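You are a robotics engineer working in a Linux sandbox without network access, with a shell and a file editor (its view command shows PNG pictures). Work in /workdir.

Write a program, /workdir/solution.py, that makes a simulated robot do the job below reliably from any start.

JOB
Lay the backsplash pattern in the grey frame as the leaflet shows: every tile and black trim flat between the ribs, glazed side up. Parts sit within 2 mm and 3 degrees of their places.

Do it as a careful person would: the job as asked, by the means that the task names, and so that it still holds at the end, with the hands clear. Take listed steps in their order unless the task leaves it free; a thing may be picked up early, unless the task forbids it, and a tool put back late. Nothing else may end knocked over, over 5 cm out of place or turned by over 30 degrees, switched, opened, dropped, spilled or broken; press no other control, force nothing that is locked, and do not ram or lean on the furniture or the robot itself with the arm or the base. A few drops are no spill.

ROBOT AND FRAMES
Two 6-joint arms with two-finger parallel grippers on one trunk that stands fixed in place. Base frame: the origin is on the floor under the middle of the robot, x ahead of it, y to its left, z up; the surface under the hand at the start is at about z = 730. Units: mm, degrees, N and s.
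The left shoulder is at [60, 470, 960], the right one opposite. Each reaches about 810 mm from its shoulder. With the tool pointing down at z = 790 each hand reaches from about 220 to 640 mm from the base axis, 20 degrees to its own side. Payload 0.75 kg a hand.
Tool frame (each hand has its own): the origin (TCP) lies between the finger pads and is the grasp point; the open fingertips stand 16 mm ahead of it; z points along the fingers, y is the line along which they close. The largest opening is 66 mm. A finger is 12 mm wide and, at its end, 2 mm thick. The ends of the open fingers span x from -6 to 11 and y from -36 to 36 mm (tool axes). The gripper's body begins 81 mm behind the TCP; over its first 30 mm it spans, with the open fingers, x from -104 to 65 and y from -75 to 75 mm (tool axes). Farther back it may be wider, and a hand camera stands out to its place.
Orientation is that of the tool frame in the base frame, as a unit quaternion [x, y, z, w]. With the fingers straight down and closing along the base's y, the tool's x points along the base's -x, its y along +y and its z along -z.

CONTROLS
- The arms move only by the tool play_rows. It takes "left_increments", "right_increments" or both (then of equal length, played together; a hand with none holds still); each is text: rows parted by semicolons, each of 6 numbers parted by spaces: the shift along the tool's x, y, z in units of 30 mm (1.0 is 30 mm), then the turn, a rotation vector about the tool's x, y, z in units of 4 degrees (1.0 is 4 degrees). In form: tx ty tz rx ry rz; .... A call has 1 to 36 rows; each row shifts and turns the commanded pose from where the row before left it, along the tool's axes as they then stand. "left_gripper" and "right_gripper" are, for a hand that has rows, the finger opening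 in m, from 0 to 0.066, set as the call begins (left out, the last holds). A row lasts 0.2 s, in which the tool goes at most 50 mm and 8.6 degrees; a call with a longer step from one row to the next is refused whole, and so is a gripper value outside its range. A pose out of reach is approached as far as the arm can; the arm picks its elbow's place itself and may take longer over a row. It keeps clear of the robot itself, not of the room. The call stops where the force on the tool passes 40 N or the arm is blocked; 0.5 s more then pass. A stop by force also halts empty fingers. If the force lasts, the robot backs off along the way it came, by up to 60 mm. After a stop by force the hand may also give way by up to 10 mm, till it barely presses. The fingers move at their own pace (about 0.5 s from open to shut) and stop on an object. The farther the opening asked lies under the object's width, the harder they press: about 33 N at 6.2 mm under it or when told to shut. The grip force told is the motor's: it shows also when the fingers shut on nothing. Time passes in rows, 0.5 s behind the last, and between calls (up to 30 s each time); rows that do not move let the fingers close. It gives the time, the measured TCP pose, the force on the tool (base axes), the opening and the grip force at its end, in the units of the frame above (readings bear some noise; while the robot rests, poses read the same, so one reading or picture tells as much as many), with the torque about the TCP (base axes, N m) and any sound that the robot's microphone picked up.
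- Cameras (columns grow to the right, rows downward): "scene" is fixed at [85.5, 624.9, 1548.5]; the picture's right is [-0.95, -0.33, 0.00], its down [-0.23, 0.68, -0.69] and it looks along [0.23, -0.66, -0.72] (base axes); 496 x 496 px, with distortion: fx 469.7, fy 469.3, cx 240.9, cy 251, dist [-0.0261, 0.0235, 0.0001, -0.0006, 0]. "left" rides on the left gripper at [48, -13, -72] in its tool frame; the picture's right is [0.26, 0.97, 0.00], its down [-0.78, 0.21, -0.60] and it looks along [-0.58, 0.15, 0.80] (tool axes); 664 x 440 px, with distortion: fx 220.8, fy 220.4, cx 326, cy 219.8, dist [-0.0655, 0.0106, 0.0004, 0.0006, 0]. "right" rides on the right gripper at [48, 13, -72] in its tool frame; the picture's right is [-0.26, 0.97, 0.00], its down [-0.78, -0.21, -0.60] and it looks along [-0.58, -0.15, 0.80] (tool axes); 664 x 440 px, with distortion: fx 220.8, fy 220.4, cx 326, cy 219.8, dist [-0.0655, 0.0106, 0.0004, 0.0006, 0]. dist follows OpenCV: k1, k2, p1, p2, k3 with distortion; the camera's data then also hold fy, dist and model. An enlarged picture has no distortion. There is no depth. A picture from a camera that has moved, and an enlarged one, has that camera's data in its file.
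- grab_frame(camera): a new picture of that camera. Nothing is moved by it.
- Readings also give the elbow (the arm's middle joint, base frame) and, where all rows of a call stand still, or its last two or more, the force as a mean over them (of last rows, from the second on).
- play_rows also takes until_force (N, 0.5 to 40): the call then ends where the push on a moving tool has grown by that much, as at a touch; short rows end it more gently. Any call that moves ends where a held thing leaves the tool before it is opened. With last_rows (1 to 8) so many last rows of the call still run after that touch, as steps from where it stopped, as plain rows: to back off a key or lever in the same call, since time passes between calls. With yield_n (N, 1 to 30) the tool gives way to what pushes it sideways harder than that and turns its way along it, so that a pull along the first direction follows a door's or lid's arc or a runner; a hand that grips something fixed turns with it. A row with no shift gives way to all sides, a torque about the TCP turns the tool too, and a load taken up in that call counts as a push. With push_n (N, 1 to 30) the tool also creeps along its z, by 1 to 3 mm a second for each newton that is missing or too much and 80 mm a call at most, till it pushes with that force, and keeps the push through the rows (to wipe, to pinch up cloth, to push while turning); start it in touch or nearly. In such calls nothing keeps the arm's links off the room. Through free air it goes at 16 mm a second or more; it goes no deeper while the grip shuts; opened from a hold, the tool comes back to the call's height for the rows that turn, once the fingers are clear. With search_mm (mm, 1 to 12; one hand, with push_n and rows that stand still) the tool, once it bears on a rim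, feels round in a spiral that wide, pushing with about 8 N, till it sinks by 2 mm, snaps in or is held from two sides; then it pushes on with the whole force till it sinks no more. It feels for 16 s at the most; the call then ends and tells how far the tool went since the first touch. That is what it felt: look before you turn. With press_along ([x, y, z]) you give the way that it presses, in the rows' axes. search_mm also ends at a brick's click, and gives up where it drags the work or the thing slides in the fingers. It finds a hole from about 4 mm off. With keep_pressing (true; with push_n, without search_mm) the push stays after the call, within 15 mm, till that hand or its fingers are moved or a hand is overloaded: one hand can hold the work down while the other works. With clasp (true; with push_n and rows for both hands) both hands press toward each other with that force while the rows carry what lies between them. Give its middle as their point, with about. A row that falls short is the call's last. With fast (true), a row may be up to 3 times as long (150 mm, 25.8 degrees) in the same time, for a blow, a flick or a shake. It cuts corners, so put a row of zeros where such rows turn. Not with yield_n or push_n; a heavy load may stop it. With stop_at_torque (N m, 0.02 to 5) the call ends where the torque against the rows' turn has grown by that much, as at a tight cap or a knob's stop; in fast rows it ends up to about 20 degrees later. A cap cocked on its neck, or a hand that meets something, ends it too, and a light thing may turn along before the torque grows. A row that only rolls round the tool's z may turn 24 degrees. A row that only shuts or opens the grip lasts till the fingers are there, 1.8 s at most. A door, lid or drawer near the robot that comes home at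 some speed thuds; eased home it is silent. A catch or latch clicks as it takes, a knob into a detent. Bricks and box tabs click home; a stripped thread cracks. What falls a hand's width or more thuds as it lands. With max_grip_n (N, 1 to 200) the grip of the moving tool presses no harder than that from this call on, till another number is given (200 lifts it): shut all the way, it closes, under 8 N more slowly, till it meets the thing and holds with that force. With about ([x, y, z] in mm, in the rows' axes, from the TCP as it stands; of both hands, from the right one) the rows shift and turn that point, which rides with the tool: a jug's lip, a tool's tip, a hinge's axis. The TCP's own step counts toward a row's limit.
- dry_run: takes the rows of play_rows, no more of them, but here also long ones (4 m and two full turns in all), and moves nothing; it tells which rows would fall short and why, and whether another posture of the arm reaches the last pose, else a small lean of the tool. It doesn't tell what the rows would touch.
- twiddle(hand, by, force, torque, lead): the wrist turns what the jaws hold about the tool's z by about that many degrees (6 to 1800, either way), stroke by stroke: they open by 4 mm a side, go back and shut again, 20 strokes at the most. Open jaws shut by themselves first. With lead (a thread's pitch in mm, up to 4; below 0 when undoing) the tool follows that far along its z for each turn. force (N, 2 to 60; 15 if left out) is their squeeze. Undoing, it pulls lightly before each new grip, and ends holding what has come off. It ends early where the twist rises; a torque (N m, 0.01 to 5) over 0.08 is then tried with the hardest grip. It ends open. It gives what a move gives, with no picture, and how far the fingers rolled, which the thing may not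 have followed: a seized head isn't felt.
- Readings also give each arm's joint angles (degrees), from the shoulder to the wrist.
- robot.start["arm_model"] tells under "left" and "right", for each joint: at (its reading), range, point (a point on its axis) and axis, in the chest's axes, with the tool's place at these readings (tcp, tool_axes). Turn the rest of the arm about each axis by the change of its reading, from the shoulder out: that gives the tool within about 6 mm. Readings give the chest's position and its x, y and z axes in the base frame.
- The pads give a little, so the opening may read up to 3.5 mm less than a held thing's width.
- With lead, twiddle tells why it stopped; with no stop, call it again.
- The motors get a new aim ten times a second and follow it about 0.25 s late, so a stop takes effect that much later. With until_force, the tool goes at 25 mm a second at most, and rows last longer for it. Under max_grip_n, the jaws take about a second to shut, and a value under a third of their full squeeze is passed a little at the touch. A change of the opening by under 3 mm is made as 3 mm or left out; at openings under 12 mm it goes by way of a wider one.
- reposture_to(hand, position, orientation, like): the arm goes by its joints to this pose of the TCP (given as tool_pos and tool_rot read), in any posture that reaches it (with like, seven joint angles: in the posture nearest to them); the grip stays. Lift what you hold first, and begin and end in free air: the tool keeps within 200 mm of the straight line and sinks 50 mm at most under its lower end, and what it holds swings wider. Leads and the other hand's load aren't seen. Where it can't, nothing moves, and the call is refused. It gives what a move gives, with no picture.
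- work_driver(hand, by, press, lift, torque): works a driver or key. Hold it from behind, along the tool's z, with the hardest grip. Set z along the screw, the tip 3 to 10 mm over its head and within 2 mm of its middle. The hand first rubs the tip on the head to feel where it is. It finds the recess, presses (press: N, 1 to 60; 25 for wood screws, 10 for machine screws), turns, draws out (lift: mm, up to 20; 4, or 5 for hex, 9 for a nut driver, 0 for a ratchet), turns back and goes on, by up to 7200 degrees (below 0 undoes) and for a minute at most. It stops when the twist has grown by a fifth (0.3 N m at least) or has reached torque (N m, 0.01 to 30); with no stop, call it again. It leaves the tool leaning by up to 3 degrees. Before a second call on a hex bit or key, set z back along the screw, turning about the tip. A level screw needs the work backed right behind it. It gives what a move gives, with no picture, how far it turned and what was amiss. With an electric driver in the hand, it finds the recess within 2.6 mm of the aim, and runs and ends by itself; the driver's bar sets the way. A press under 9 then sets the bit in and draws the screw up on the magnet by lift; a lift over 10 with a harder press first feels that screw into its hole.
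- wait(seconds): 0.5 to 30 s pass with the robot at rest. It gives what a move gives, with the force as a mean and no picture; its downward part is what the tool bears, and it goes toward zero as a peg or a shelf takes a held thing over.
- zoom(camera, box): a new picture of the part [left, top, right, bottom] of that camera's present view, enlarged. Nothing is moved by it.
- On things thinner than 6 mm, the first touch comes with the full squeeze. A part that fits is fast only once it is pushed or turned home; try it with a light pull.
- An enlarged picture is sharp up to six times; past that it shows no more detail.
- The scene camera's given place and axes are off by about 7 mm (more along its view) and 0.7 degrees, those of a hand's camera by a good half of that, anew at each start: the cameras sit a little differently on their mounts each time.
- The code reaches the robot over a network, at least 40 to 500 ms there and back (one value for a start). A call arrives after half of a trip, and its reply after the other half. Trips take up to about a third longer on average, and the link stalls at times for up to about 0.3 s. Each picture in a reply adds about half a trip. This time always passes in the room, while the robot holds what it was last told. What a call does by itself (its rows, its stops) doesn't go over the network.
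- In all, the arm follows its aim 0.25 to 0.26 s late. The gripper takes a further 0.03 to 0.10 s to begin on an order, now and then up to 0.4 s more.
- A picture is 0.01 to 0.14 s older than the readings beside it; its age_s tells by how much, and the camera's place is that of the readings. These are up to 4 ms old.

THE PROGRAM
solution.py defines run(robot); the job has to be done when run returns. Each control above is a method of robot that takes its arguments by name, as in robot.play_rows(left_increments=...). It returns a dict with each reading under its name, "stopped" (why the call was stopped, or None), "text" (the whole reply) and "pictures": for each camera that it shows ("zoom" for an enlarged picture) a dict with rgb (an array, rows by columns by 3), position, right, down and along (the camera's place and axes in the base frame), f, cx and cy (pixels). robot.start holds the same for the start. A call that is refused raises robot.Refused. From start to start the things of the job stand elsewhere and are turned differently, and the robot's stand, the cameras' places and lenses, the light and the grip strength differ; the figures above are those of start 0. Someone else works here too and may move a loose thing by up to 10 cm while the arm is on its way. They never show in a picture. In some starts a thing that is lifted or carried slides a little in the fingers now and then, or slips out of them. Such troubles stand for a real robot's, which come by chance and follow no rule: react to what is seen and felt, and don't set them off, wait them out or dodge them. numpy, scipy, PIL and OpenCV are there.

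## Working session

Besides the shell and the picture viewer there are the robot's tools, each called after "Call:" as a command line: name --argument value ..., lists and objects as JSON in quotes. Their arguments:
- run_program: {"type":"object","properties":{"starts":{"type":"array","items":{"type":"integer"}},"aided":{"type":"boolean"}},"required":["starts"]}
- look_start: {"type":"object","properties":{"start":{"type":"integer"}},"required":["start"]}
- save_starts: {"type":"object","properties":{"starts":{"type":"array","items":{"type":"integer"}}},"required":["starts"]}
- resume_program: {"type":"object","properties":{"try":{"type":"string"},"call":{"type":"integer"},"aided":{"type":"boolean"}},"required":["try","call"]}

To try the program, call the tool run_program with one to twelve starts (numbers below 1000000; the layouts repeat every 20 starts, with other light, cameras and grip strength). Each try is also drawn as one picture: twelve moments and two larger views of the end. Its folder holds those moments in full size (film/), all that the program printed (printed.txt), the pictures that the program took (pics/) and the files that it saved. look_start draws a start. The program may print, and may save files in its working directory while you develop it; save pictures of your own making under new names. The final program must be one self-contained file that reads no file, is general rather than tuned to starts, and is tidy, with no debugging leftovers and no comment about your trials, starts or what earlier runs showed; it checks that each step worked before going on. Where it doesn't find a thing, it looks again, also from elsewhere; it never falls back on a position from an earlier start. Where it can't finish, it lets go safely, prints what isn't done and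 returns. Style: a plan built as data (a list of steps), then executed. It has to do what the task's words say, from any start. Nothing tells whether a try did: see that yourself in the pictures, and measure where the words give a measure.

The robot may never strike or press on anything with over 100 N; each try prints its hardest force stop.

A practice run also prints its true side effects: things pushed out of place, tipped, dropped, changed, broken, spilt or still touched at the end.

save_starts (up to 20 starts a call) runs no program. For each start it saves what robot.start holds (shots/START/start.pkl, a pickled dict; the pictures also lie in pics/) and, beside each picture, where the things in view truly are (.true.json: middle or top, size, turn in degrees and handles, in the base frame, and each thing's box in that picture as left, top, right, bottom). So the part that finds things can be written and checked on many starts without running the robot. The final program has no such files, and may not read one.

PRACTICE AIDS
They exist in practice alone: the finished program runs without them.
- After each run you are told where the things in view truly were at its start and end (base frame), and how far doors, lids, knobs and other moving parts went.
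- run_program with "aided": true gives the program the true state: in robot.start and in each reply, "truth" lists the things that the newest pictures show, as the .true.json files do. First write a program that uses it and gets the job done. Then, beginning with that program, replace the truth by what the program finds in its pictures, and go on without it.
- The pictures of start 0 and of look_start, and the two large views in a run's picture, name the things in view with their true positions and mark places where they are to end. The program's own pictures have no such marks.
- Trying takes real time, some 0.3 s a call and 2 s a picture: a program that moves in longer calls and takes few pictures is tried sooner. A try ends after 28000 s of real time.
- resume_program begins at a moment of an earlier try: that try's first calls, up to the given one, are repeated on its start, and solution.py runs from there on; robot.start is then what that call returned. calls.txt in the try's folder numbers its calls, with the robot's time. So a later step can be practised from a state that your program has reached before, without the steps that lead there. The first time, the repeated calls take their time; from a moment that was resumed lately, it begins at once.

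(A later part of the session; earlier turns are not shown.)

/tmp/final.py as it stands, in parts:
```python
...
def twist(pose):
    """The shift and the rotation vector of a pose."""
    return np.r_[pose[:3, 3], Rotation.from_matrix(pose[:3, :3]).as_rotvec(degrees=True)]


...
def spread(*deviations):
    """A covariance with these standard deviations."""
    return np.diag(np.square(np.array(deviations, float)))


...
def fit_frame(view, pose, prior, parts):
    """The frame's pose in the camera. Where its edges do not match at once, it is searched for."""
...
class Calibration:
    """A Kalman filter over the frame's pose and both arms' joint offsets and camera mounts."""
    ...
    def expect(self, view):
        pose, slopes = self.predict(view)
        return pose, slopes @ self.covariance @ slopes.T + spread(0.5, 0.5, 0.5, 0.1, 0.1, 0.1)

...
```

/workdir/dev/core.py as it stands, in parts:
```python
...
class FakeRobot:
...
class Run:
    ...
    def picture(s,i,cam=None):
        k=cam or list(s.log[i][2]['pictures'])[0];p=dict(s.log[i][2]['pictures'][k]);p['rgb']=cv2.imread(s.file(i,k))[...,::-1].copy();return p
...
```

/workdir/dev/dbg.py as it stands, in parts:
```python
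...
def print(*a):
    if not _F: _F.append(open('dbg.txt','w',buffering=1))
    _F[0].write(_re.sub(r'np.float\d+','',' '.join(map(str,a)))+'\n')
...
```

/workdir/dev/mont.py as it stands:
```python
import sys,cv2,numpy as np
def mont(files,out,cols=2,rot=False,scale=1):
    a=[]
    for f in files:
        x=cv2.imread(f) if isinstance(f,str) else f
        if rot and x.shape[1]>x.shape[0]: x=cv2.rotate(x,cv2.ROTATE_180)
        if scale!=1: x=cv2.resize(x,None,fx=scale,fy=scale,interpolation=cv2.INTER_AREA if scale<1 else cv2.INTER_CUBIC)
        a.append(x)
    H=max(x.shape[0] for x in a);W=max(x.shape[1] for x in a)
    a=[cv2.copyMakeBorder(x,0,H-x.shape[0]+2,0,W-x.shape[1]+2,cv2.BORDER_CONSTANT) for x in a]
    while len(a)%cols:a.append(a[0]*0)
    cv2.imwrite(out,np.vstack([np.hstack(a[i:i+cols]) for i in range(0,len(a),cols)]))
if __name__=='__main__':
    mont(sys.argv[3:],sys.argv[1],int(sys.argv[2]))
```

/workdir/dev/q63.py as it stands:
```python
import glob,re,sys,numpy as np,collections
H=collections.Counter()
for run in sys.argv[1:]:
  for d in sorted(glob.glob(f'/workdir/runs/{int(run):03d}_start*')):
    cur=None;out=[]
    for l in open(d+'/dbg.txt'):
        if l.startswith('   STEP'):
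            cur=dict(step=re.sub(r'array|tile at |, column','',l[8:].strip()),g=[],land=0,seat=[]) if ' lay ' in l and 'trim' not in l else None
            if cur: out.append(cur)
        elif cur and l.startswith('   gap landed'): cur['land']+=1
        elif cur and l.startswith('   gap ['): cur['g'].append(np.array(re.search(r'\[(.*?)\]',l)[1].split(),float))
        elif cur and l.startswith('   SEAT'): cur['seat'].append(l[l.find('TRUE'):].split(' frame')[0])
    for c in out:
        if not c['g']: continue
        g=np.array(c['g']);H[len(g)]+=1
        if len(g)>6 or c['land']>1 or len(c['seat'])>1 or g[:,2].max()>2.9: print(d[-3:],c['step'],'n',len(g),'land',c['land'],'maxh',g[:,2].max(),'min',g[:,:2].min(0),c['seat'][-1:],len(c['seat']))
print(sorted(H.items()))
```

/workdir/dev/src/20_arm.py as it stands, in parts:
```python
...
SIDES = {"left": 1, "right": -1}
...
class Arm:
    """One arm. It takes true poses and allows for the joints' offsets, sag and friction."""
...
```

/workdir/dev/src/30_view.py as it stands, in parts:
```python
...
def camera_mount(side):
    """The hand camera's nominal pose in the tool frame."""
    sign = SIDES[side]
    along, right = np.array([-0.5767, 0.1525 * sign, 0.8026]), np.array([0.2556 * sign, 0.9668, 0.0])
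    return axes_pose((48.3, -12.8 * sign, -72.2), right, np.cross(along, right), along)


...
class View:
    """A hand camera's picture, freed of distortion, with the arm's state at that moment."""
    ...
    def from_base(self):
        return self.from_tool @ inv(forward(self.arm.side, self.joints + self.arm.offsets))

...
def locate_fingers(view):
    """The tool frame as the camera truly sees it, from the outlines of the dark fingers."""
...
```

```bash
cd /workdir/dev; python3 dig.py 27; python3 q63.py 27 | grep -v "land 1 maxh [012-]"
```

```text
== 027_start104 ['calls 771 real s 1502 robot s 1188.9'] ['checkpoint 16 call 719']
   near trim lay:l@684 shove:l@709 <<Could not check the pattern: no part for the green long tile at row 3, column 1 is within reach. Not>>
== 027_start107 ['calls 785 real s 1389 robot s 1083.5'] ['checkpoint 17 call 783']
== 027_start117 ['calls 845 real s 1664 robot s 1398.1'] ['checkpoint 17 call 843']
   blue square r1c1 put_down:r@224 lay:l@241 <the fingers did not come down beside the part> lay:l@268
== 027_start119 ['calls 861 real s 1610 robot s 1319.0'] ['checkpoint 17 call 859']
   white long r4c2 lay:l@363 SLIP! <slip> lay:l@384 SLIP! <slip> lay:l@413
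   near trim lay:l@741 SLIP! <slip> lay:l@770 shove:l@795
== 027_start124 ['calls 956 real s 1596 robot s 1257.7'] ['checkpoint 17 call 954']
   blue square r1c4 put_down:r@116 <the part is no longer where it was seen> put_down:r@133 lay:l@149
   far trim lay:l@644 put_down:l@674 <the fingers did not come down beside the part> put_down:l@700 lay:l@720 shove:l@744
== 027_start133 ['calls 689 real s 1043 robot s 1047.0'] ['checkpoint 1 call 166']
   white square r1c2 put_down:r@299 lay:l@317 <<Could not lay the far row of tiles: no part for the blue square tile at row 1, column 1 is within re>>
== 027_start147 ['calls 850 real s 1475 robot s 1175.0'] ['checkpoint 17 call 848']
   white long r2c1 lay:l@295 <the part is no longer where it was seen> lay:l@312
   green long r3c1 lay:l@379 SLIP! <slip> lay:l@400
   white long r4c2 lay:l@421 SLIP! <slip> lay:l@442
== 027_start157 ['calls 766 real s 1514 robot s 1276.5'] ['checkpoint 17 call 764']
   blue square r1c3 put_down:r@115 <the part is no longer where it was seen> put_down:r@130 lay:l@146
107 blue square row 1 1 lay left 22/0/0/5.0 call 245 (([1, 1]), 13, 0, (3.5)) n 9 land 1 maxh 3.49 min [-0.57  0.88] ['TRUE [ -1. -48.   0.] yaw 0 tilt 0'] 1
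107 green long row 2 3 lay left 8/0/0/5.0 call 278 (([1, 1]), 10, 0, (3.5)) n 6 land 1 maxh 3.93 min [-2.13  0.18] ['TRUE [-1.  0.  0.] yaw 0 tilt 0'] 1
107 white long row 4 2 lay left 0/0/0/5.0 call 392 (([-1, -1]), 13, -90, (3.5)) n 5 land 1 maxh 3.06 min [ 0.33 -1.18] ['TRUE [0. 0. 0.] yaw 0 tilt 0'] 1
117 yellow square row 3 2 lay left 16/0/0/5.0 call 359 (([1, 1]), 13, 0, (3.5)) n 17 land 2 maxh 3.27 min [-0.54  0.32] ['TRUE [0. 0. 0.] yaw 0 tilt 0'] 1
119 green long row 3 4 lay right 8/0/0/5.0 call 485 (([ 1, -1]), 13, 0, (3.5)) n 5 land 1 maxh 4.15 min [-1.67 -0.21] ['TRUE [0. 0. 0.] yaw 0 tilt 0'] 1
124 blue square row 1 6 lay right 35/0/0/5.0 call 80 (([-1, -1]), 21, 0, (3.5)) n 8 land 2 maxh 1.5 min [-1.25 -0.28] ['TRUE [0. 0. 0.] yaw 0 tilt 0'] 1
124 yellow square row 3 2 lay left 16/0/0/5.0 call 395 (([1, 1]), 13, 0, (3.5)) n 5 land 1 maxh 3.2 min [ 0.78 -0.19] ['TRUE [0. 0. 0.] yaw 0 tilt 0'] 2
124 white long row 2 4 lay left 16/0/0/5.0 call 470 (([-1, -1]), 21, -90, (3.5)) n 6 land 1 maxh 3.96 min [-0.95 -1.15] ['TRUE [0. 0. 0.] yaw 0 tilt 0'] 1
124 yellow square row 3 5 lay right 27/0/0/5.0 call 522 (([1, 1]), 21, 90, (3.5)) n 20 land 2 maxh 1.28 min [ 0.7  -0.05] ['TRUE [1. 1. 0.] yaw 0 tilt 0'] 1
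147 blue square row 1 6 lay right 35/0/0/5.0 call 79 (([-1, -1]), 21, 0, (3.5)) n 5 land 2 maxh 1.48 min [-1.58  0.11] ['TRUE [-1.  0.  0.] yaw 0 tilt 0'] 1
147 yellow square row 3 5 lay right 27/0/0/5.0 call 512 (([1, 1]), 21, 90, (3.5)) n 14 land 2 maxh 2.26 min [0.36 0.27] ['TRUE [-1.  0.  0.] yaw 0 tilt 0'] 1
[(1, 18), (2, 33), (3, 21), (4, 19), (5, 10), (6, 8), (7, 1), (8, 2), (9, 2), (14, 1), (17, 1), (20, 1)]
```

```bash
cd /workdir/runs; c(){ sed 's/  */ /g;s/\[ /[/g' | cut -c1-200; }; awk '/checkpoint 16/{p=1} p' 027_start104/dbg.txt | c | tail -n +22| head -60; echo ======; head -120 027_start133/dbg.txt | grep -v "frame " | c | head -70
```

```text
 locate square [((2.94), 60, 60, 0)] [0.24 -0.13 0.34 0.14 0.94 0.23]
 SEAT blue square tile at row 1, column 6 [0.44 0.45 0.34] [-0.13 -0.14 -0.32 -0.01 -0.02 -0.78] [1.11 0.43 0.42 0.71 1.2 0.48] TRUE [0. 0. 0.] yaw -1 tilt 0 frame [555.0, 90.0] -90.0
 frame left 548 548 moved [-0.51 0.18 -0.36 0.02 0.2 -0.12]
 locate long [((2.99), 110, 111, 0)] [-0.37 -0.36 1.07 -0.35 1.19 0.01]
 SEAT green long tile at row 2, column 3 [0.93 0.35 2.18] [-0.91 -0.32 1.07 -0.35 1.19 -0.03] [0.46 0.43 0.52 1.52 0.68 0.24] TRUE [-1. 0. 0.] yaw 0 tilt 0 frame [555.0, 90.0] -90.0
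 frame left 278 279 moved [-0.3 -0.11 -0.53 0.05 0.05 -0.01]
 locate long [((2.7), 109, 109, 0)] [0.19 0.1 0.15 0.1 -0.11 0.18]
 SEAT white long tile at row 2, column 1 [0.63 0.8 0.28] [0.45 -0.43 0.16 0.1 -0.11 -0.44] [0.63 0.41 0.46 1.17 1.54 0.25] TRUE [0. 0. 0.] yaw 0 tilt 0 frame [555.0, 90.0] -90.0
 frame left 478 484 moved [-0.38 0.01 0.03 0.09 0.17 -0. ]
 locate square [((3.0), 71, 71, 0)] [-0.25 0.21 1.9 -0.42 -0.99 -0.22]
 SEAT yellow square tile at row 3, column 2 [0.46 0.08 2.44] [-0.44 0.07 1.89 -0.42 -0.99 0.03] [0.48 0.45 0.63 2.02 1.75 0.49] TRUE [0. 0. 0.] yaw 0 tilt 0 frame [555.0, 90.0] -90.0
 frame left 481 481 moved [-0.03 0.06 -0.03 0.01 0.1 0.02]
 locate square [((2.99), 83, 84, 0)] [-0.02 0.06 1.51 0.39 1.36 -0.11]
 frame left 664 688 moved [0.28 -0.32 0.44 -0.09 0.1 0.08]
 locate square [((2.84), 55, 63, 0)] [-0.34 -0.01 -0.26 -0.45 0.5 -0.11]
 SEAT yellow square tile at row 3, column 2 [0.57 0.13 1.98] [-0.54 -0.11 1.22 -0.07 1.86 0.04] [0.57 0.44 0.41 0.84 0.63 0.41] TRUE [0. 0. 0.] yaw 0 tilt 0 frame [555.0, 90.0] -90.0
 frame left 272 272 moved [-0.56 -0.13 -0.32 0.08 0.09 0. ]
 locate long [((3.0), 89, 89, 0)] [-0.4 -0.43 -1.01 0.18 -2.26 0.5 ]
 SEAT green long tile at row 3, column 1 [0.9 0.31 2.9 ] [-0.79 -0.16 -1. 0.18 -2.26 0.19] [0.68 0.47 0.87 1.79 2.12 0.38] TRUE [0. 0. 0.] yaw 0 tilt 0 frame [555.0, 90.0] -90.0
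 frame left 343 343 moved [-0.01 0.1 -0.22 0.07 0.13 0.02]
 locate long [((2.95), 82, 86, 0)] [-0.09 0.11 1.71 -0.59 2.3 -0.24]
 frame left 588 658 moved [0.36 -0.4 0.25 -0.02 0.16 0.03]
 locate long [((2.99), 74, 74, 0)] [-0.26 0.08 0.2 0.22 0.36 -0.19]
 SEAT green long tile at row 3, column 1 [1.07 1.07 4.16] [-0.72 0.45 1.85 -0.36 2.66 -0.75] [0.62 0.5 0.94 0.91 1.02 0.34] TRUE [0. 0. 0.] yaw 0 tilt 0 frame [555.0, 90.0] -90.0
 frame left 1102 1102 moved [-0.01 0.04 0.5 -0.09 0.17 -0.07]
 locate long [((3.0), 66, 66, 0)] [-0.46 0.39 -0.04 0.21 0.03 -0.24]
 frame left 413 413 moved [-0.21 -0.04 -0.29 0.06 0.14 -0.04]
 locate long [((2.98), 81, 83, 0)] [1.79 0.2 -0.93 -0.82 2.88 -0.44]
 frame left 645 721 moved [0.48 -0.24 -0.4 -0.01 0.16 0.06]
 locate long [((2.99), 76, 76, 0)] [-0.1 0.09 -0.54 0.5 -0.37 -0.11]
 found green long 0 [503.06 213.44 767.69 -0.12 2.54 -0.37]
 survey missing {} 20
 frame left 1140 1142 moved [0.09 0.14 0.43 -0.08 0.17 0.02]
 locate long [((2.99), 93, 94, 0)] [1.18 0.18 -1.91 0.29 1.72 -0.05]
 frame left 414 416 moved [-0.26 0.02 -0.09 0.06 0.12 -0.01]
 locate long [((2.99), 83, 84, 0)] [0.49 0.38 0.89 -1.05 1.32 -0.39]
 frame left 651 722 moved [0.23 -0.15 -0.1 0.01 0.15 0.06]
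 locate long [((2.99), 74, 74, 0)] [-0.07 0.11 -0.37 0.68 -0.35 -0.08]
 found green long 0 [503.28 213.47 767.87 -0.09 2.7 -0.49]
 survey missing {} 20
Could not check the pattern: no part for the green long tile at row 3, column 1 is within reach. Not done: check the pattern.
calls 771 real s 1502 robot s 1188.9
======
checkpoint 0 call 18
 locate square [((0.87), 7, 84, 0)] [-4.69 -0.1 -0.01 -0. -0. 1.39]
 locate square [((0.9), 7, 84, 0)] [-0.03 4.03 -0.01 -0. 0. 1.49]
 locate long [((3.0), 132, 132, 0)] [-1.35 -0.29 -0.44 0.02 -0.04 -0.09]
 found green long 0 [501.74 447.52 753.56 0.06 0.03 177.86]
 locate long [((2.98), 130, 132, 0)] [-0.28 0.33 -0.54 -0.01 -0. 0.14]
 found green long 0 [385.49 365.63 753.46 -0.01 0.01 -179.98]
 locate long [((3.0), 132, 132, 0)] [-0.09 -1.2 -0.41 0.06 0. 0.39]
 found white long 0 [599.37 454.12 753.59 0.04 0.05 108.64]
 locate long [((3.0), 132, 132, 0)] [1.08 0.09 -0.19 -0. 0.04 -0.33]
 found white long 0 [501.69 365.61 753.81 -0. 0.04 2.98]
 locate long [((0.66), 1, 132, 0)] [3.46 5.83 -0.01 -0. -0. -0.12]
 locate long [((3.0), 132, 132, 0)] [0.65 0.16 -0.25 -0. 0.03 0.08]
 found white long 0 [503.63 282.83 753.75 -0. 0.03 3. ]
 locate square [((3.0), 84, 84, 0)] [-1.55 -1.99 -0.02 0.02 -0.01 0.93]
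 found blue square 0 [478.77 -284.94 753.98 0.02 0.01 69.82]
 locate square [((3.0), 84, 84, 0)] [-1.7 -0.5 0.04 0.02 0.02 -0.09]
 found blue square 0 [387.22 -282.13 754.04 -0. 0.03 93.11]
 locate square [((2.99), 23, 23, 0)] [-3.31 0.03 0.05 0. -0. 0.82]
 locate square [((1.99), 0, 0, 0)] [0. 0. 0. -0. 0. -0.]
 locate long [((2.98), 132, 132, 0)] [0.93 1.03 -0.17 0.01 0.04 -0.14]
 found white long 0 [387.92 279.68 753.83 0. 0.04 1.84]
 locate long trim [((2.91), 213, 234, 0)] [3.41 -0.08 0.02 0. -0.01 0.03]
 found black long trim 0 [398.57 45.35 762.02 0. -0. 90.17]
 locate long trim [((3.0), 237, 238, 0)] [0.53 -0.25 -0.67 -0. 0.05 0.02]
 found black long trim 0 [355.3 42.39 761.33 -0.04 0.04 90.11]
 locate square [((3.0), 84, 84, 0)] [-0.09 -0.51 -0.16 0.01 0. -0.25]
 found blue square 0 [386.23 -361.4 753.84 0.01 0. 2.03]
 locate square [((3.0), 84, 84, 0)] [-0.98 0.04 0. 0. -0.01 1.03]
 found yellow square 0 [545.38 -281.55 754. 0.01 0. 177.06]
 locate square [((3.0), 84, 84, 0)] [-0.96 0.48 0.16 -0. 0.02 -0.11]
 found yellow square 0 [464.6 -374.2 754.16 -0.02 0.01 115.04]
 locate square [((3.0), 84, 84, 0)] [1.09 -0.28 -0.01 0.01 0. 0.41]
 found white square 0 [614.02 -379.43 753.99 0.01 0. 17.59]
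 locate square [((3.0), 84, 84, 0)] [-0.62 -0.06 -0.03 0. -0.01 0.03]
 found white square 0 [545.66 -361.36 753.97 0.02 0. 177.52]
 locate short trim [((3.0), 152, 152, 0)] [-1.42 -0.18 -0.29 -0. -0.06 0.02]
 found black short trim 0 [546.37 -213.11 761.71 0.09 -0. 179.97]
 locate short trim [((3.0), 152, 152, 0)] [-1.52 -0.42 -0.27 0. -0.05 0.08]
 found black short trim 0 [546.49 -166.83 761.73 0.08 0. 179.98]
 locate long [((2.97), 130, 132, 0)] [-2.63 0.01 -0.25 0. -0.06 0.27]
 found green long 0 [616.45 365.17 753.75 0.1 0. 179.81]
 locate square [((0.3), 11, 53, 0)] [-10.56 14.3 0.07 -0. -0. 3.14]
 locate square [((0.42), 15, 69, 0)] [7.79 -7.63 0.05 -0. 0. 0.83]
 locate square [((0.29), 24, 84, 0)] [1.26 -0.77 0.01 0. 0. 2.74]
 locate square [((0.62), 0, 0, 0)] [-0. 0. 0. 0. 0. 0.]
 survey missing {('blue', 'square'): 1, ('green', 'long'): 1} 18
checkpoint 1 call 166
 STEP blue square tile at row 1, column 4 put_down right 16/0/-12/8.0 call 166 
 part 84 84 moved [-0.72 -0.52 -1.75 0.21 -0.83 0.09] 195.0
 part 84 84 moved [0.37 -0.19 0.86 0.08 -0.34 -0.26] 202.0
 grasp miss [0.91 -1.79 0.3 0.31 0.41 0.01]
 held 65 65 moved [0.42 0.23 0.18 0.03 -0.25 1.17] 44.2
 held 66 66 moved [0.08 -0.04 -0.08 0.01 -0.09 0.08] 44.2
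 STEP blue square tile at row 1, column 4 lay left 38/0/0/5.0 call 183 (array([-1, 1]), 21, 0, (3.5))
 part 84 84 moved [-0.17 -0.26 0.22 -0.36 -1.13 -0.38] 192.0
 part 84 84 moved [0.18 0.34 -0.35 0.02 -0.02 -0.14] 132.0
 grasp miss [-0.11 -1.07 -0.44 0.15 -0.46 -0.01]
 held 56 56 moved [-1.15 0.09 -0.14 -0.31 0.2 -0.13] 43.8
 held 56 56 moved [0.02 -0.19 -0.03 -0.02 0.04 -0.1 ] 43.8
 gap above [1.64 4.15 8.16]
 held 56 56 moved [-0.05 0.15 -0.07 -0.07 0.09 -0.03] 43.8
 gap landed [2.27 4.89 1.14] [-0.28 0.35 -0.33] [0.03 0.27 -2.36 0.31 0.46 0.14]
 gap [-1.94 0.51 -1.4 ] aimed [-0.7 1.89 0.8 ] [0.35 0.41 -0.19] [-0.18 -1.9 -1.04 0.16 0.29 0.03]
 gap [-2.12 0.47 -1.33] aimed [-1.5 -0.7 -0.5] [-0.06 0.25 -0.63] [-0.03 -1.96 -0.81 0.24 0.75 -0.14]
 held 56 56 moved [-0.18 -0.04 0.06 0.02 0.06 0.01] 43.8
 gap seated [-2.05 0.47 -1.41]
 locate square [((3.0), 84, 84, 0)] [-0.87 0.04 -0.32 0.02 -1.15 -0.83]
 STEP white square tile at row 1, column 5 lay right 31/0/0/5.0 call 211 (array([-1, -1]), 21, 0, (3.5))
 part 84 84 moved [1.16 -1.13 -0.83 0.28 -0.97 0.21] 235.0
```

```bash
cd /workdir/dev; cat > q66.py <<'EOF'
from core import *
for d in sorted(glob.glob('/workdir/runs/02[67]_start*')):
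    n,s=int(d[-12:-9]),int(d[-3:]);r=Run(n,s);st=dict(r.log[0][2]);arms={h:Arm(FakeRobot(st),h) for h in SIDES};c=Calibration(arms)
    v=View(arms['left'],r.picture(0,'left'));v.arm.mount_error=twist(camera_mount('left')@locate_fingers(v).pose)
    f=fit_frame(v,*c.expect(v),[]);a=(inv(v.from_base)@f.pose)[:2,3]
    nt=[x for x in r.notes if x['side']=='left'][3];v.arm.offsets=nt['off'];v.arm.mount_error=nt['me'];F=nt['frame']
    g=fit_frame(v,v.from_base@F,spread(50,50,2,1,1,8),[]);b=(inv(v.from_base)@g.pose)[:2,3]
    print(s,F[:2,3].round(),'first',a.round(),f.agreeing,f.visible,'again',b.round(),g.agreeing,g.visible)
EOF
python3 q66.py; python3 - <<'EOF'
import pickle
log,notes=pickle.load(open('/workdir/runs/027_start104/log.pkl','rb'))
print([(n['n'],n['tag']) for n in notes if 735<n['n']<770])
EOF
```

```text
102 [452.  95.] first [450.  78.] 422 649 again [443.  93.] 439 651
103 [409.  42.] first [407.  30.] 485 729 again [408.  41.] 486 731
104 [554.  94.] first [552.  83.] 269 473 again [545.  95.] 306 489
105 [458.  45.] first [459.  38.] 517 618 again [458.  45.] 517 618
106 [411. -60.] first [414. -58.] 465 621 again [410. -62.] 464 621
107 [561.  87.] first [558.  94.] 453 565 again [558.  84.] 453 564
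108 [402.  46.] first [409.  26.] 463 658 again [401.  44.] 434 658
109 [506.  33.] first [501.  53.] 418 591 again [495.  33.] 422 592
112 [456. -14.] first [462.  -5.] 449 696 again [454. -15.] 446 695
113 [557.  42.] first [541.  35.] 353 453 again [557.  44.] 353 451
114 [508.  38.] first [500.  57.] 435 597 again [496.  39.] 406 612
117 [556.  32.] first [533.  58.] 339 449 again [544.  32.] 319 458
104 [554.  94.] first [552.  83.] 269 473 again [546.  96.] 286 480
107 [561.  88.] first [559.  94.] 455 564 again [558.  85.] 453 563
117 [557.  33.] first [532.  58.] 344 453 again [538.  32.] 337 450
119 [524.   9.] first [481. -17.] 390 527 again [505.  -5.] 386 524
124 [553.  95.] first [547.  81.] 357 521 again [554.  93.] 397 517
133 [557.  42.] first [479.  33.] 348 560 again [544.  47.] 303 413
147 [561.  88.] first [556.  94.] 498 590 again [560.  87.] 498 591
157 [556.  33.] first [546.  56.] 429 549 again [545.  31.] 455 597
[(736, 'at'), (739, 'at'), (741, 'at'), (743, 'at'), (745, 'at'), (747, 'at'), (749, 'at'), (751, 'at'), (753, 'at'), (755, 'at'), (757, 'at'), (759, 'at'), (761, 'at'), (763, 'at'), (765, 'at'), (767, 'at'), (769, 'at')]
```

```bash
cd /workdir; ls; ls dev dev/src; wc -l dev/src/*; cat dev/mk.sh; cat dev/fin.py; cat dev/ed.py
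```

```text
dev
pics
runs
shots
solution.py
start0
v
dev:
a1.py
a2.py
a3.py
a4.py
a5.py
a6.py
a7.py
a8.py
a9.py
base0.py
c1.py
core.py
dbg.py
dig.py
dl.py
do.py
e1.py
e10.py
e2.py
e20.py
e21.py
e3.py
e30.py
e31.py
e32.py
e4.py
e5.py
e6.py
e7.py
e8.py
e9.py
ed.py
fin.py
k1.py
kin0.py
lib0.py
mk.sh
mont.py
q1.py
q10.py
q11.py
q12.py
q13.py
q14.py
q15.py
q16.py
q17.py
q18.py
q19.py
q2.py
q20.py
q21.py
q22.py
q23.py
q24.py
q25.py
q3.py
q30.py
q31.py
q32.py
q33.py
q4.py
q40.py
q41.py
q5.py
q50.py
q51.py
q52.py
q53.py
q54.py
q55.py
q56.py
q57.py
q58.py
q59.py
q6.py
q60.py
q61.py
q62.py
q63.py
q64.py
q65.py
q66.py
q7.py
q8.py
q9.py
res.sh
rn.sh
src
src_old3
src_old4
src_old5
t1.py
t10.py
t11.py
t12.py
t2.py
t3.py
t4.py
t5.py
t6.py
t7.py
t8.py
t9.py
tr.py
vis0.py

dev/src:
00_head.py
10_geom.py
15_job.py
20_arm.py
30_view.py
40_world.py
45_parts.py
47_frame.py
50_plan.py
60_cell.py
70_hand.py
80_run.py
   18 dev/src/00_head.py
   72 dev/src/10_geom.py
   59 dev/src/15_job.py
  213 dev/src/20_arm.py
  235 dev/src/30_view.py
   30 dev/src/40_world.py
  238 dev/src/45_parts.py
  102 dev/src/47_frame.py
  399 dev/src/50_plan.py
  207 dev/src/60_cell.py
  298 dev/src/70_hand.py
   66 dev/src/80_run.py
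 1937 total
#!/bin/sh
# dev build: sources + harness + experiment
cd /workdir/dev; cat src/[0-9]*.py dbg.py "$@" > ../solution.py; python3 -c "import ast;ast.parse(open('../solution.py').read())"
# builds the final file from the sources
import glob,re,ast
s=''.join(open(f).read() for f in sorted(glob.glob('/workdir/dev/src/[0-9]*.py')))
s='\n'.join(l for l in s.split('\n') if not l.endswith('# DEV'))
s=s.replace('def look(self, arm, tag="")','def look(self, arm)').replace('def look(self, tag="", at_part=True)','def look(self, at_part=True)')
s=s.replace('self.cell.look(self.arm, tag)','self.cell.look(self.arm)')
s=re.sub(r'\.look\(([\w.]+), "\w+"\)',r'.look(\1)',s)
s=re.sub(r'\.look\("\w+", ',r'.look(',s)
s=re.sub(r'\.look\("\w+"\)',r'.look()',s)
s=s.replace('''        view = View(arm, self.robot.grab_frame(camera=arm.side)["pictures"][arm.side])
        return view''','''        return View(arm, self.robot.grab_frame(camera=arm.side)["pictures"][arm.side])''')
s=s.replace('''    for number, (name, action, arguments) in enumerate(PLAN):''','''    for number, (name, action, arguments) in enumerate(PLAN):''')
s=re.sub(r'\n{4,}','\n\n\n',s)
s=re.sub(r'([^\n])\n\n(def |class |@dataclass|# ------)',r'\1\n\n\n\2',s)
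s=re.sub(r'(# -{20,}[^\n]*)\n\n\n',r'\1\n\n',s)
s=s.rstrip('\n')+'\n'
ast.parse(s)
assert 'say(' not in s and 'DEV' not in s and 'tag' not in re.sub(r'stage','',s), [l for l in s.split('\n') if 'say(' in l or 'tag' in l.replace('stage','')]
import sys
open(sys.argv[1] if len(sys.argv)>1 else '/workdir/solution.py','w').write(s)
print(len(s.split('\n')),'lines; long:',[i+1 for i,l in enumerate(s.split('\n')) if len(l)>120])
def sub(f,a,b,n=1):
    s=open('/workdir/dev/src/'+f).read(); assert s.count(a)==n,(f,a,s.count(a)); open('/workdir/dev/src/'+f,'w').write(s.replace(a,b))
def between(f,a,b,new):
    s=open('/workdir/dev/src/'+f).read(); i=s.index(a); j=s.index(b,i) if b else len(s); open('/workdir/dev/src/'+f,'w').write(s[:i]+new+s[j:])
```

```bash
cd /workdir/dev/src; cat 00_head.py 10_geom.py 15_job.py 20_arm.py
```

```text
"""Lays the leaflet's backsplash pattern in the grey frame, with two arms and their hand cameras.

Units are mm and degrees. Poses are 4 x 4 matrices, in the base frame unless their name says otherwise.
"""
import itertools
from collections import Counter
from contextlib import suppress
from copy import copy
from dataclasses import dataclass, replace
from functools import cached_property

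import cv2
import numpy as np
from numpy.linalg import inv, norm
from scipy.linalg import block_diag
from scipy.ndimage import gaussian_filter1d
from scipy.spatial.transform import Rotation


# ---------------------------------------------------------------- geometry

def motion(x=0.0, y=0.0, z=0.0, rx=0.0, ry=0.0, rz=0.0):
    """The pose with this shift and this rotation vector."""
    pose = np.eye(4)
    pose[:3, :3] = cv2.Rodrigues(np.radians([rx, ry, rz]))[0]
    pose[:3, 3] = x, y, z
    return pose


def twist(pose):
    """The shift and the rotation vector of a pose."""
    return np.r_[pose[:3, 3], Rotation.from_matrix(pose[:3, :3]).as_rotvec(degrees=True)]


def apply(pose, points):
    return np.asarray(points, float) @ pose[:3, :3].T + pose[:3, 3]


def shifted(pose, shift):
    result = pose.copy()
    result[:3, 3] += shift
    return result


def raised(pose, height):
    return shifted(pose, (0, 0, height))


def wrap(angle, period=360):
    return (angle + period / 2) % period - period / 2


def heading(pose):
    return np.degrees(np.arctan2(pose[1, 0], pose[0, 0]))


def tilt(pose):
    return np.degrees(np.arccos(min(1.0, abs(pose[2, 2]))))


def first(items):
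    return items[0]


def spread(*deviations):
    """A covariance with these standard deviations."""
    return np.diag(np.square(np.array(deviations, float)))


def box_corners(xs, ys, zs):
    return np.array(list(itertools.product(xs, ys, zs)), float)


def sample_lines(lines, step, margin, fewest=2):
    """Evenly spaced points on line segments, and the segments' directions there."""
    points, directions = [], []
    for start, end in np.array(lines, float):
        length = norm(end - start)
        along = (end - start) / length
        for distance in np.linspace(margin, length - margin, max(fewest, int((length - 2 * margin) / step) + 1)):
            points.append(start + along * distance)
            directions.append(along)
    return np.array(points), np.array(directions)


def rectangle(length, width, z=0.0):
    """The sides of a centred rectangle, anticlockwise from above."""
    corners = [(sx * length / 2, sy * width / 2, z) for sx, sy in ((1, -1), (1, 1), (-1, 1), (-1, -1))]
    return list(zip(corners, corners[1:] + corners[:1]))


# ---------------------------------------------------------------- the job

BOARD_Z, FLOOR_Z = 742.0, 754.0
RIB_HEIGHT, GRID, PLAY = 5.0, 48.0, 1.25
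FRAME_SIZE, OUTER_RIBS = (242.0, 338.0), (226.0, 322.0)
SIZES = {"square": (45.0, 45.0, 12.0), "long": (93.0, 45.0, 12.0),
         "short trim": (189.0, 14.0, 20.0), "long trim": (319.0, 14.0, 20.0)}
# For each glaze, and the bare clay under it: the mix of red, green, blue, colourfulness and saturation in which it
# stands out, and the limits that tell it from the others. These are logarithms, against the frame's grey: red over
# blue, green over both, and lightness.
GLAZES = {"blue": ((-0.8, -0.2, 1.0, 0.0, 0), ((-9, -0.38), (-0.3, 0.12), (-9, 9))),
          "green": ((-0.8, 1.0, -0.2, 0.0, 0), ((-0.6, 0.25), (0.16, 9), (-9, 9))),
          "yellow": ((0.4, 0.6, -1.0, 0.0, 0), ((0.5, 9), (0.16, 9), (-9, 9))),
          "white": ((0.1, 0.2, 0.2, -0.5, 0), ((-0.3, 0.19), (-0.12, 0.12), (0.12, 9))),
          "black": ((-0.15, -0.15, -0.1, 0.0, -200), ((-0.4, 0.2), (-0.15, 0.13), (-9, -0.5))),
          "clay": ((2.0, -2.8, 0.7, 0.0, 0), ((0.46, 9), (-0.4, 0.008), (-1.2, 9)))}


@dataclass(frozen=True)
class Place:
    """Where a part belongs: its middle and heading in the frame (x away from the robot, y to its left)."""
    name: str
    colour: str
    shape: str
    x: float
    y: float
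    yaw: float = 0.0

    @property
    def kind(self):
        return self.colour, self.shape

    @property
    def pose(self):
        return motion(self.x, self.y, SIZES[self.shape][2], rz=self.yaw)


def tile_place(colour, rows, columns):
    """Rows count from the frame's far side, columns from its left."""
    shape = "square" if len(rows) == len(columns) else "long"
    return Place(f"{colour} {shape} tile at row {rows[0] + 1}, column {columns[0] + 1}", colour, shape,
                 (1.5 - np.mean(rows)) * GRID, (2.5 - np.mean(columns)) * GRID, 90.0 * (len(columns) - 1))


# The leaflet's steps. Within a step the order leaves every tile one free side for a finger.
LEAFLET = [
    [tile_place(colour, (0,), (column,))
     for column, colour in enumerate(("blue", "white", "blue", "blue", "white", "blue"))],
    [tile_place("green", (1, 2), (2,)), tile_place("white", (1,), (0, 1)), tile_place("yellow", (2,), (1,)),
     tile_place("green", (2, 3), (0,)), tile_place("white", (3,), (1, 2))],
    [tile_place("white", (1,), (3, 4)), tile_place("green", (2, 3), (3,)), tile_place("yellow", (2,), (4,)),
     tile_place("green", (1, 2), (5,)), tile_place("white", (3,), (4, 5))],
    [Place("far trim", "black", "long trim", 104.5, 0.0, 90.0),
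     Place("left trim", "black", "short trim", 0.0, 152.5), Place("right trim", "black", "short trim", 0.0, -152.5),
     Place("near trim", "black", "long trim", -104.5, 0.0, 90.0)],
]

PLACES = list(itertools.chain(*LEAFLET))

# ---------------------------------------------------------------- the arms

SIDES = {"left": 1, "right": -1}
ELBOW_OFFSET, UPPER_ARM, FOREARM, HAND = 59.55, 300.0, 300.0, 199.7
DOWN = np.diag([-1.0, 1.0, -1.0, 1.0])
FULL_OPENING = 66.0
# The middle between the fingertips, in the tool frame, and the height at which it crosses the board when empty.
TIP, TRAVEL_Z = np.array([2.9, 0.0, 17.3]), 815.0
# How far the command leads each joint (friction and sag), turning backward and forward.
JOINT_LEAD = np.array([[-0.1, -2.1, -0.65, -0.12, -0.25, -0.05], [0.1, -0.4, -0.05, 0.0, 0.1, 0.2]])


def shoulder(side):
    return np.array([60.0, 470.0 * SIDES[side], 960.0])


def forward(side, joints):
    """The tool's pose at these joint angles."""
    waist, lift, elbow, roll, bend, spin = joints
    return (motion(*shoulder(side), rz=waist) @ motion(ry=lift) @ motion(ELBOW_OFFSET, 0, UPPER_ARM, ry=elbow)
            @ motion(z=FOREARM, rz=roll) @ motion(ry=bend) @ motion(rz=spin) @ motion(z=HAND))


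def inverse(side, pose):
    """The joint angles for a tool pose; out of reach they give a stretched arm."""
    wrist = pose[:3, 3] - HAND * pose[:3, 2] - shoulder(side)
    upper, crank = np.hypot(ELBOW_OFFSET, UPPER_ARM), np.arctan2(ELBOW_OFFSET, UPPER_ARM)
    fold = np.arccos(np.clip((wrist @ wrist - upper ** 2 - FOREARM ** 2) / (2 * upper * FOREARM), -1, 1))
    lift = (np.arctan2(norm(wrist[:2]), wrist[2]) - crank
            - np.arctan2(FOREARM * np.sin(fold), upper + FOREARM * np.cos(fold)))
    waist, lift, elbow = np.degrees([np.arctan2(wrist[1], wrist[0]), lift, crank + fold])
    rest = (motion(rz=waist) @ motion(ry=lift + elbow))[:3, :3].T @ pose[:3, :3]
    return np.r_[waist, lift, elbow, np.degrees([np.arctan2(rest[1, 2], rest[0, 2]), np.arccos(min(1.0, rest[2, 2])),
                                                 np.arctan2(rest[2, 1], -rest[2, 0])])]


def wrist_room(joints):
    """How many degrees the wrist is bent beyond the straight line where it would flip over."""
    roll, bend = np.radians(joints[3]), joints[4]
    return bend * (np.cos(roll) + 0.7 * abs(np.sin(roll))) - 12


def within_limits(joints, margin):
    _, lift, elbow, _, bend, spin = joints
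    return (lift < 68 - margin and 30 + 2 * margin < elbow < 165 and bend < 122 - margin and abs(spin) < 165
            and wrist_room(joints) > 0)


def tool_pose(position, yaw=0.0, lean=0.0):
    """The tool pointing down, turned by yaw, with the wrist leaning toward the camera's side."""
    return motion(*position, rz=yaw) @ DOWN @ motion(ry=-lean)


def parking(side):
    return tool_pose((340, 440 * SIDES[side], 930))


def reading(reply, side):
    pose = motion(*reply[side + "_tool_pos"])
    pose[:3, :3] = Rotation.from_quat(reply[side + "_tool_rot"]).as_matrix()
    return pose


class Arm:
    """One arm. It takes true poses and allows for the joints' offsets, sag and friction."""

    def __init__(self, robot, side):
        self.robot, self.side = robot, side
        self.offsets = np.zeros(6)
        self.mount_error = np.zeros(6)
        self.grey = None
        self.leads = JOINT_LEAD.copy()
        self.turning = np.zeros(6, int)
        self.command, self.adrift = reading(robot.start, side), True
        self.read(robot.start)

    def read(self, reply):
        self.joints = inverse(self.side, reading(reply, self.side))
        self.opening = reply[self.side + "_opening"]

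    @property
    def pose(self):
        return forward(self.side, self.joints + self.offsets)

    @property
    def lead(self):
        return inverse(self.side, self.command) - self.joints

    def joints_for(self, pose):
        return inverse(self.side, pose) - self.offsets

    def reaches(self, pose, margin=0.0):
        return within_limits(self.joints_for(pose), margin)

    def line(self, start, goal, step):
        """Poses on a straight line. The hand turns the way that keeps its wrist off the stop, and does not flip it."""
        def chart(pose):
            axis = np.cross(pose[:3, 2], (0, 0, 1))
            lean = axis / max(norm(axis), 1e-9) * tilt(pose)
            yaw, bearing = heading(motion(0, 0, 0, *-lean) @ pose @ DOWN), inverse(self.side, pose)[0]
            return np.r_[pose[:3, 3], bearing + wrap(yaw - bearing), apply(motion(rz=-yaw), lean)[:2]]

        begin, end = chart(start), chart(goal)
        count = int(max(norm((end - begin)[:3]) / step, norm((end - begin)[3:]) / 6.5)) + 1
        poses = [motion(*point[:3], rz=point[3]) @ motion(rx=point[4], ry=point[5]) @ DOWN
                 for point in np.linspace(begin, end, count + 1)[1:]]
        for pose in poses[:-1]:
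            upright = -min(0.0, wrist_room(self.joints_for(pose)))
            sideways = motion(rz=inverse(self.side, pose)[0])[:3, 1]
            pose[:3, :3] = motion(0, 0, 0, *sideways * upright)[:3, :3] @ pose[:3, :3]
            pose[2, 3] += 0.7 * upright
        return poses

    def play(self, commands, opening=None, **options):
        """Sends the command through these poses (as the motors read them); returns why it stopped, if it did.
        After a stop or a row out of reach the robot sets the command anew, and it is no longer known exactly."""
        rows = []
        for command in commands:
            whole = twist(inv(self.command) @ command)
            count = int(max(norm(whole[:3]) / 48, norm(whole[3:]) / 8.4)) + 1
            for left in range(count, 0, -1):
                step = twist(inv(self.command) @ command) / left
                self.command = self.command @ motion(*step)
                rows.append(" ".join(f"{value:.5f}" for value in step / (30, 30, 30, 4, 4, 4)))
        if opening is not None:
            options[self.side + "_gripper"] = float(np.clip(opening, 0, FULL_OPENING)) / 1000
        for done in range(0, len(rows), 36):
            options[self.side + "_increments"] = ";".join(rows[done:done + 36])
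            reply = self.robot.play_rows(**options)
            self.read(reply)
            if reply["stopped"] or "out of reach" in reply["text"]:
                self.command, self.adrift = reading(reply, self.side), True
                return reply["stopped"]
        return None

    def move(self, *waypoints, step=32.0, learn=0.15, **options):
        """Moves through true poses. In free air it also learns, at this rate, how far each joint trails."""
        start, joints, lead, commands = self.pose, self.joints, self.lead, []
        for goal in waypoints:
            for pose in self.line(start, goal, step):
                change = self.joints_for(pose) - joints
                moving = np.abs(change) > 0.03
                self.turning = np.where(moving, change > 0, self.turning)
                lead = np.where(moving, self.leads[self.turning, range(6)], lead)
                joints = np.where(moving, joints + change, joints)
                commands.append(forward(self.side, joints + lead))
            start = goal
        driven = np.abs(joints - self.joints) > 0.25
        stopped = self.play(commands, **options)
        if learn and not self.adrift:
            lesson = driven * np.clip(self.lead - self.leads[self.turning, range(6)], -0.8, 0.8)
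            self.leads += 0.15 * lesson
            self.leads[self.turning, range(6)] += learn * lesson
        return stopped

    def travel(self, goal, height=TRAVEL_Z, load=(TIP,), **options):
        """Goes up, across and down. On the way across, the load (points in the tool frame) stays above the height."""
        def lifted(pose):
            return raised(pose, max(0.0, height - apply(pose, load)[:, 2].min()))

        start, end = lifted(self.pose), lifted(goal)
        if self.adrift:
            self.regain(start)
        stopped = self.move(start, *map(lifted, self.line(start, end, 40)), end, goal, step=45, **options)
        if self.adrift and not stopped:
            self.regain(end)
            stopped = self.move(end, goal)
        return stopped

    def regain(self, pose):
        """Makes the command known again, in the free air above this pose."""
        self.move(raised(pose, 25))
        with suppress(self.robot.Refused):
            self.reposture(raised(pose, 25))

    def settle(self, goal, tolerance, tries=6):
        """Comes down on the goal until the fingertips are within the tolerance (level, vertical, angle) of it."""
        aim = goal
        for attempt in range(tries):
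            if attempt:
                self.move(raised(aim, 8), step=6, learn=0.3)
            if self.move(aim, step=6, learn=0.35) or self.adrift or self.is_at(goal, tolerance):
                return
            aim = raised(aim, np.clip(0.3 * (apply(goal, TIP) - apply(self.pose, TIP))[2], -0.6, 1.0))

    def is_at(self, goal, tolerance):
        miss = apply(goal, TIP) - apply(self.pose, TIP)
        angle = norm(twist(inv(self.pose) @ goal)[3:])
        return bool(np.all(np.array([norm(miss[:2]), abs(miss[2]), angle]) <= tolerance))

    def reposture(self, goal):
        """Goes to a pose by the joints, after which the command is known exactly."""
        joints = self.joints_for(goal) + self.leads.mean(0)
        command = forward(self.side, joints)
        self.read(self.robot.reposture_to(
            hand=self.side, position=command[:3, 3].tolist(),
            orientation=Rotation.from_matrix(command[:3, :3]).as_quat().tolist(),
            like=np.insert(joints * ((-1, 1, 1, -1, 1, -1) if self.side == "left" else 1), 2, 0).tolist()))
        self.command, self.adrift = command, False

    def grip(self, opening):
        self.play([self.command], opening)

    def back_off(self):
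        """Lets go of what the other hand holds too."""
        self.grip(44)
        self.move(self.pose @ motion(z=-60), step=12, learn=0)

    def relax(self):
        """Stops pressing on whatever the hand touches."""
        self.play([forward(self.side, self.joints + self.leads.mean(0))])
```

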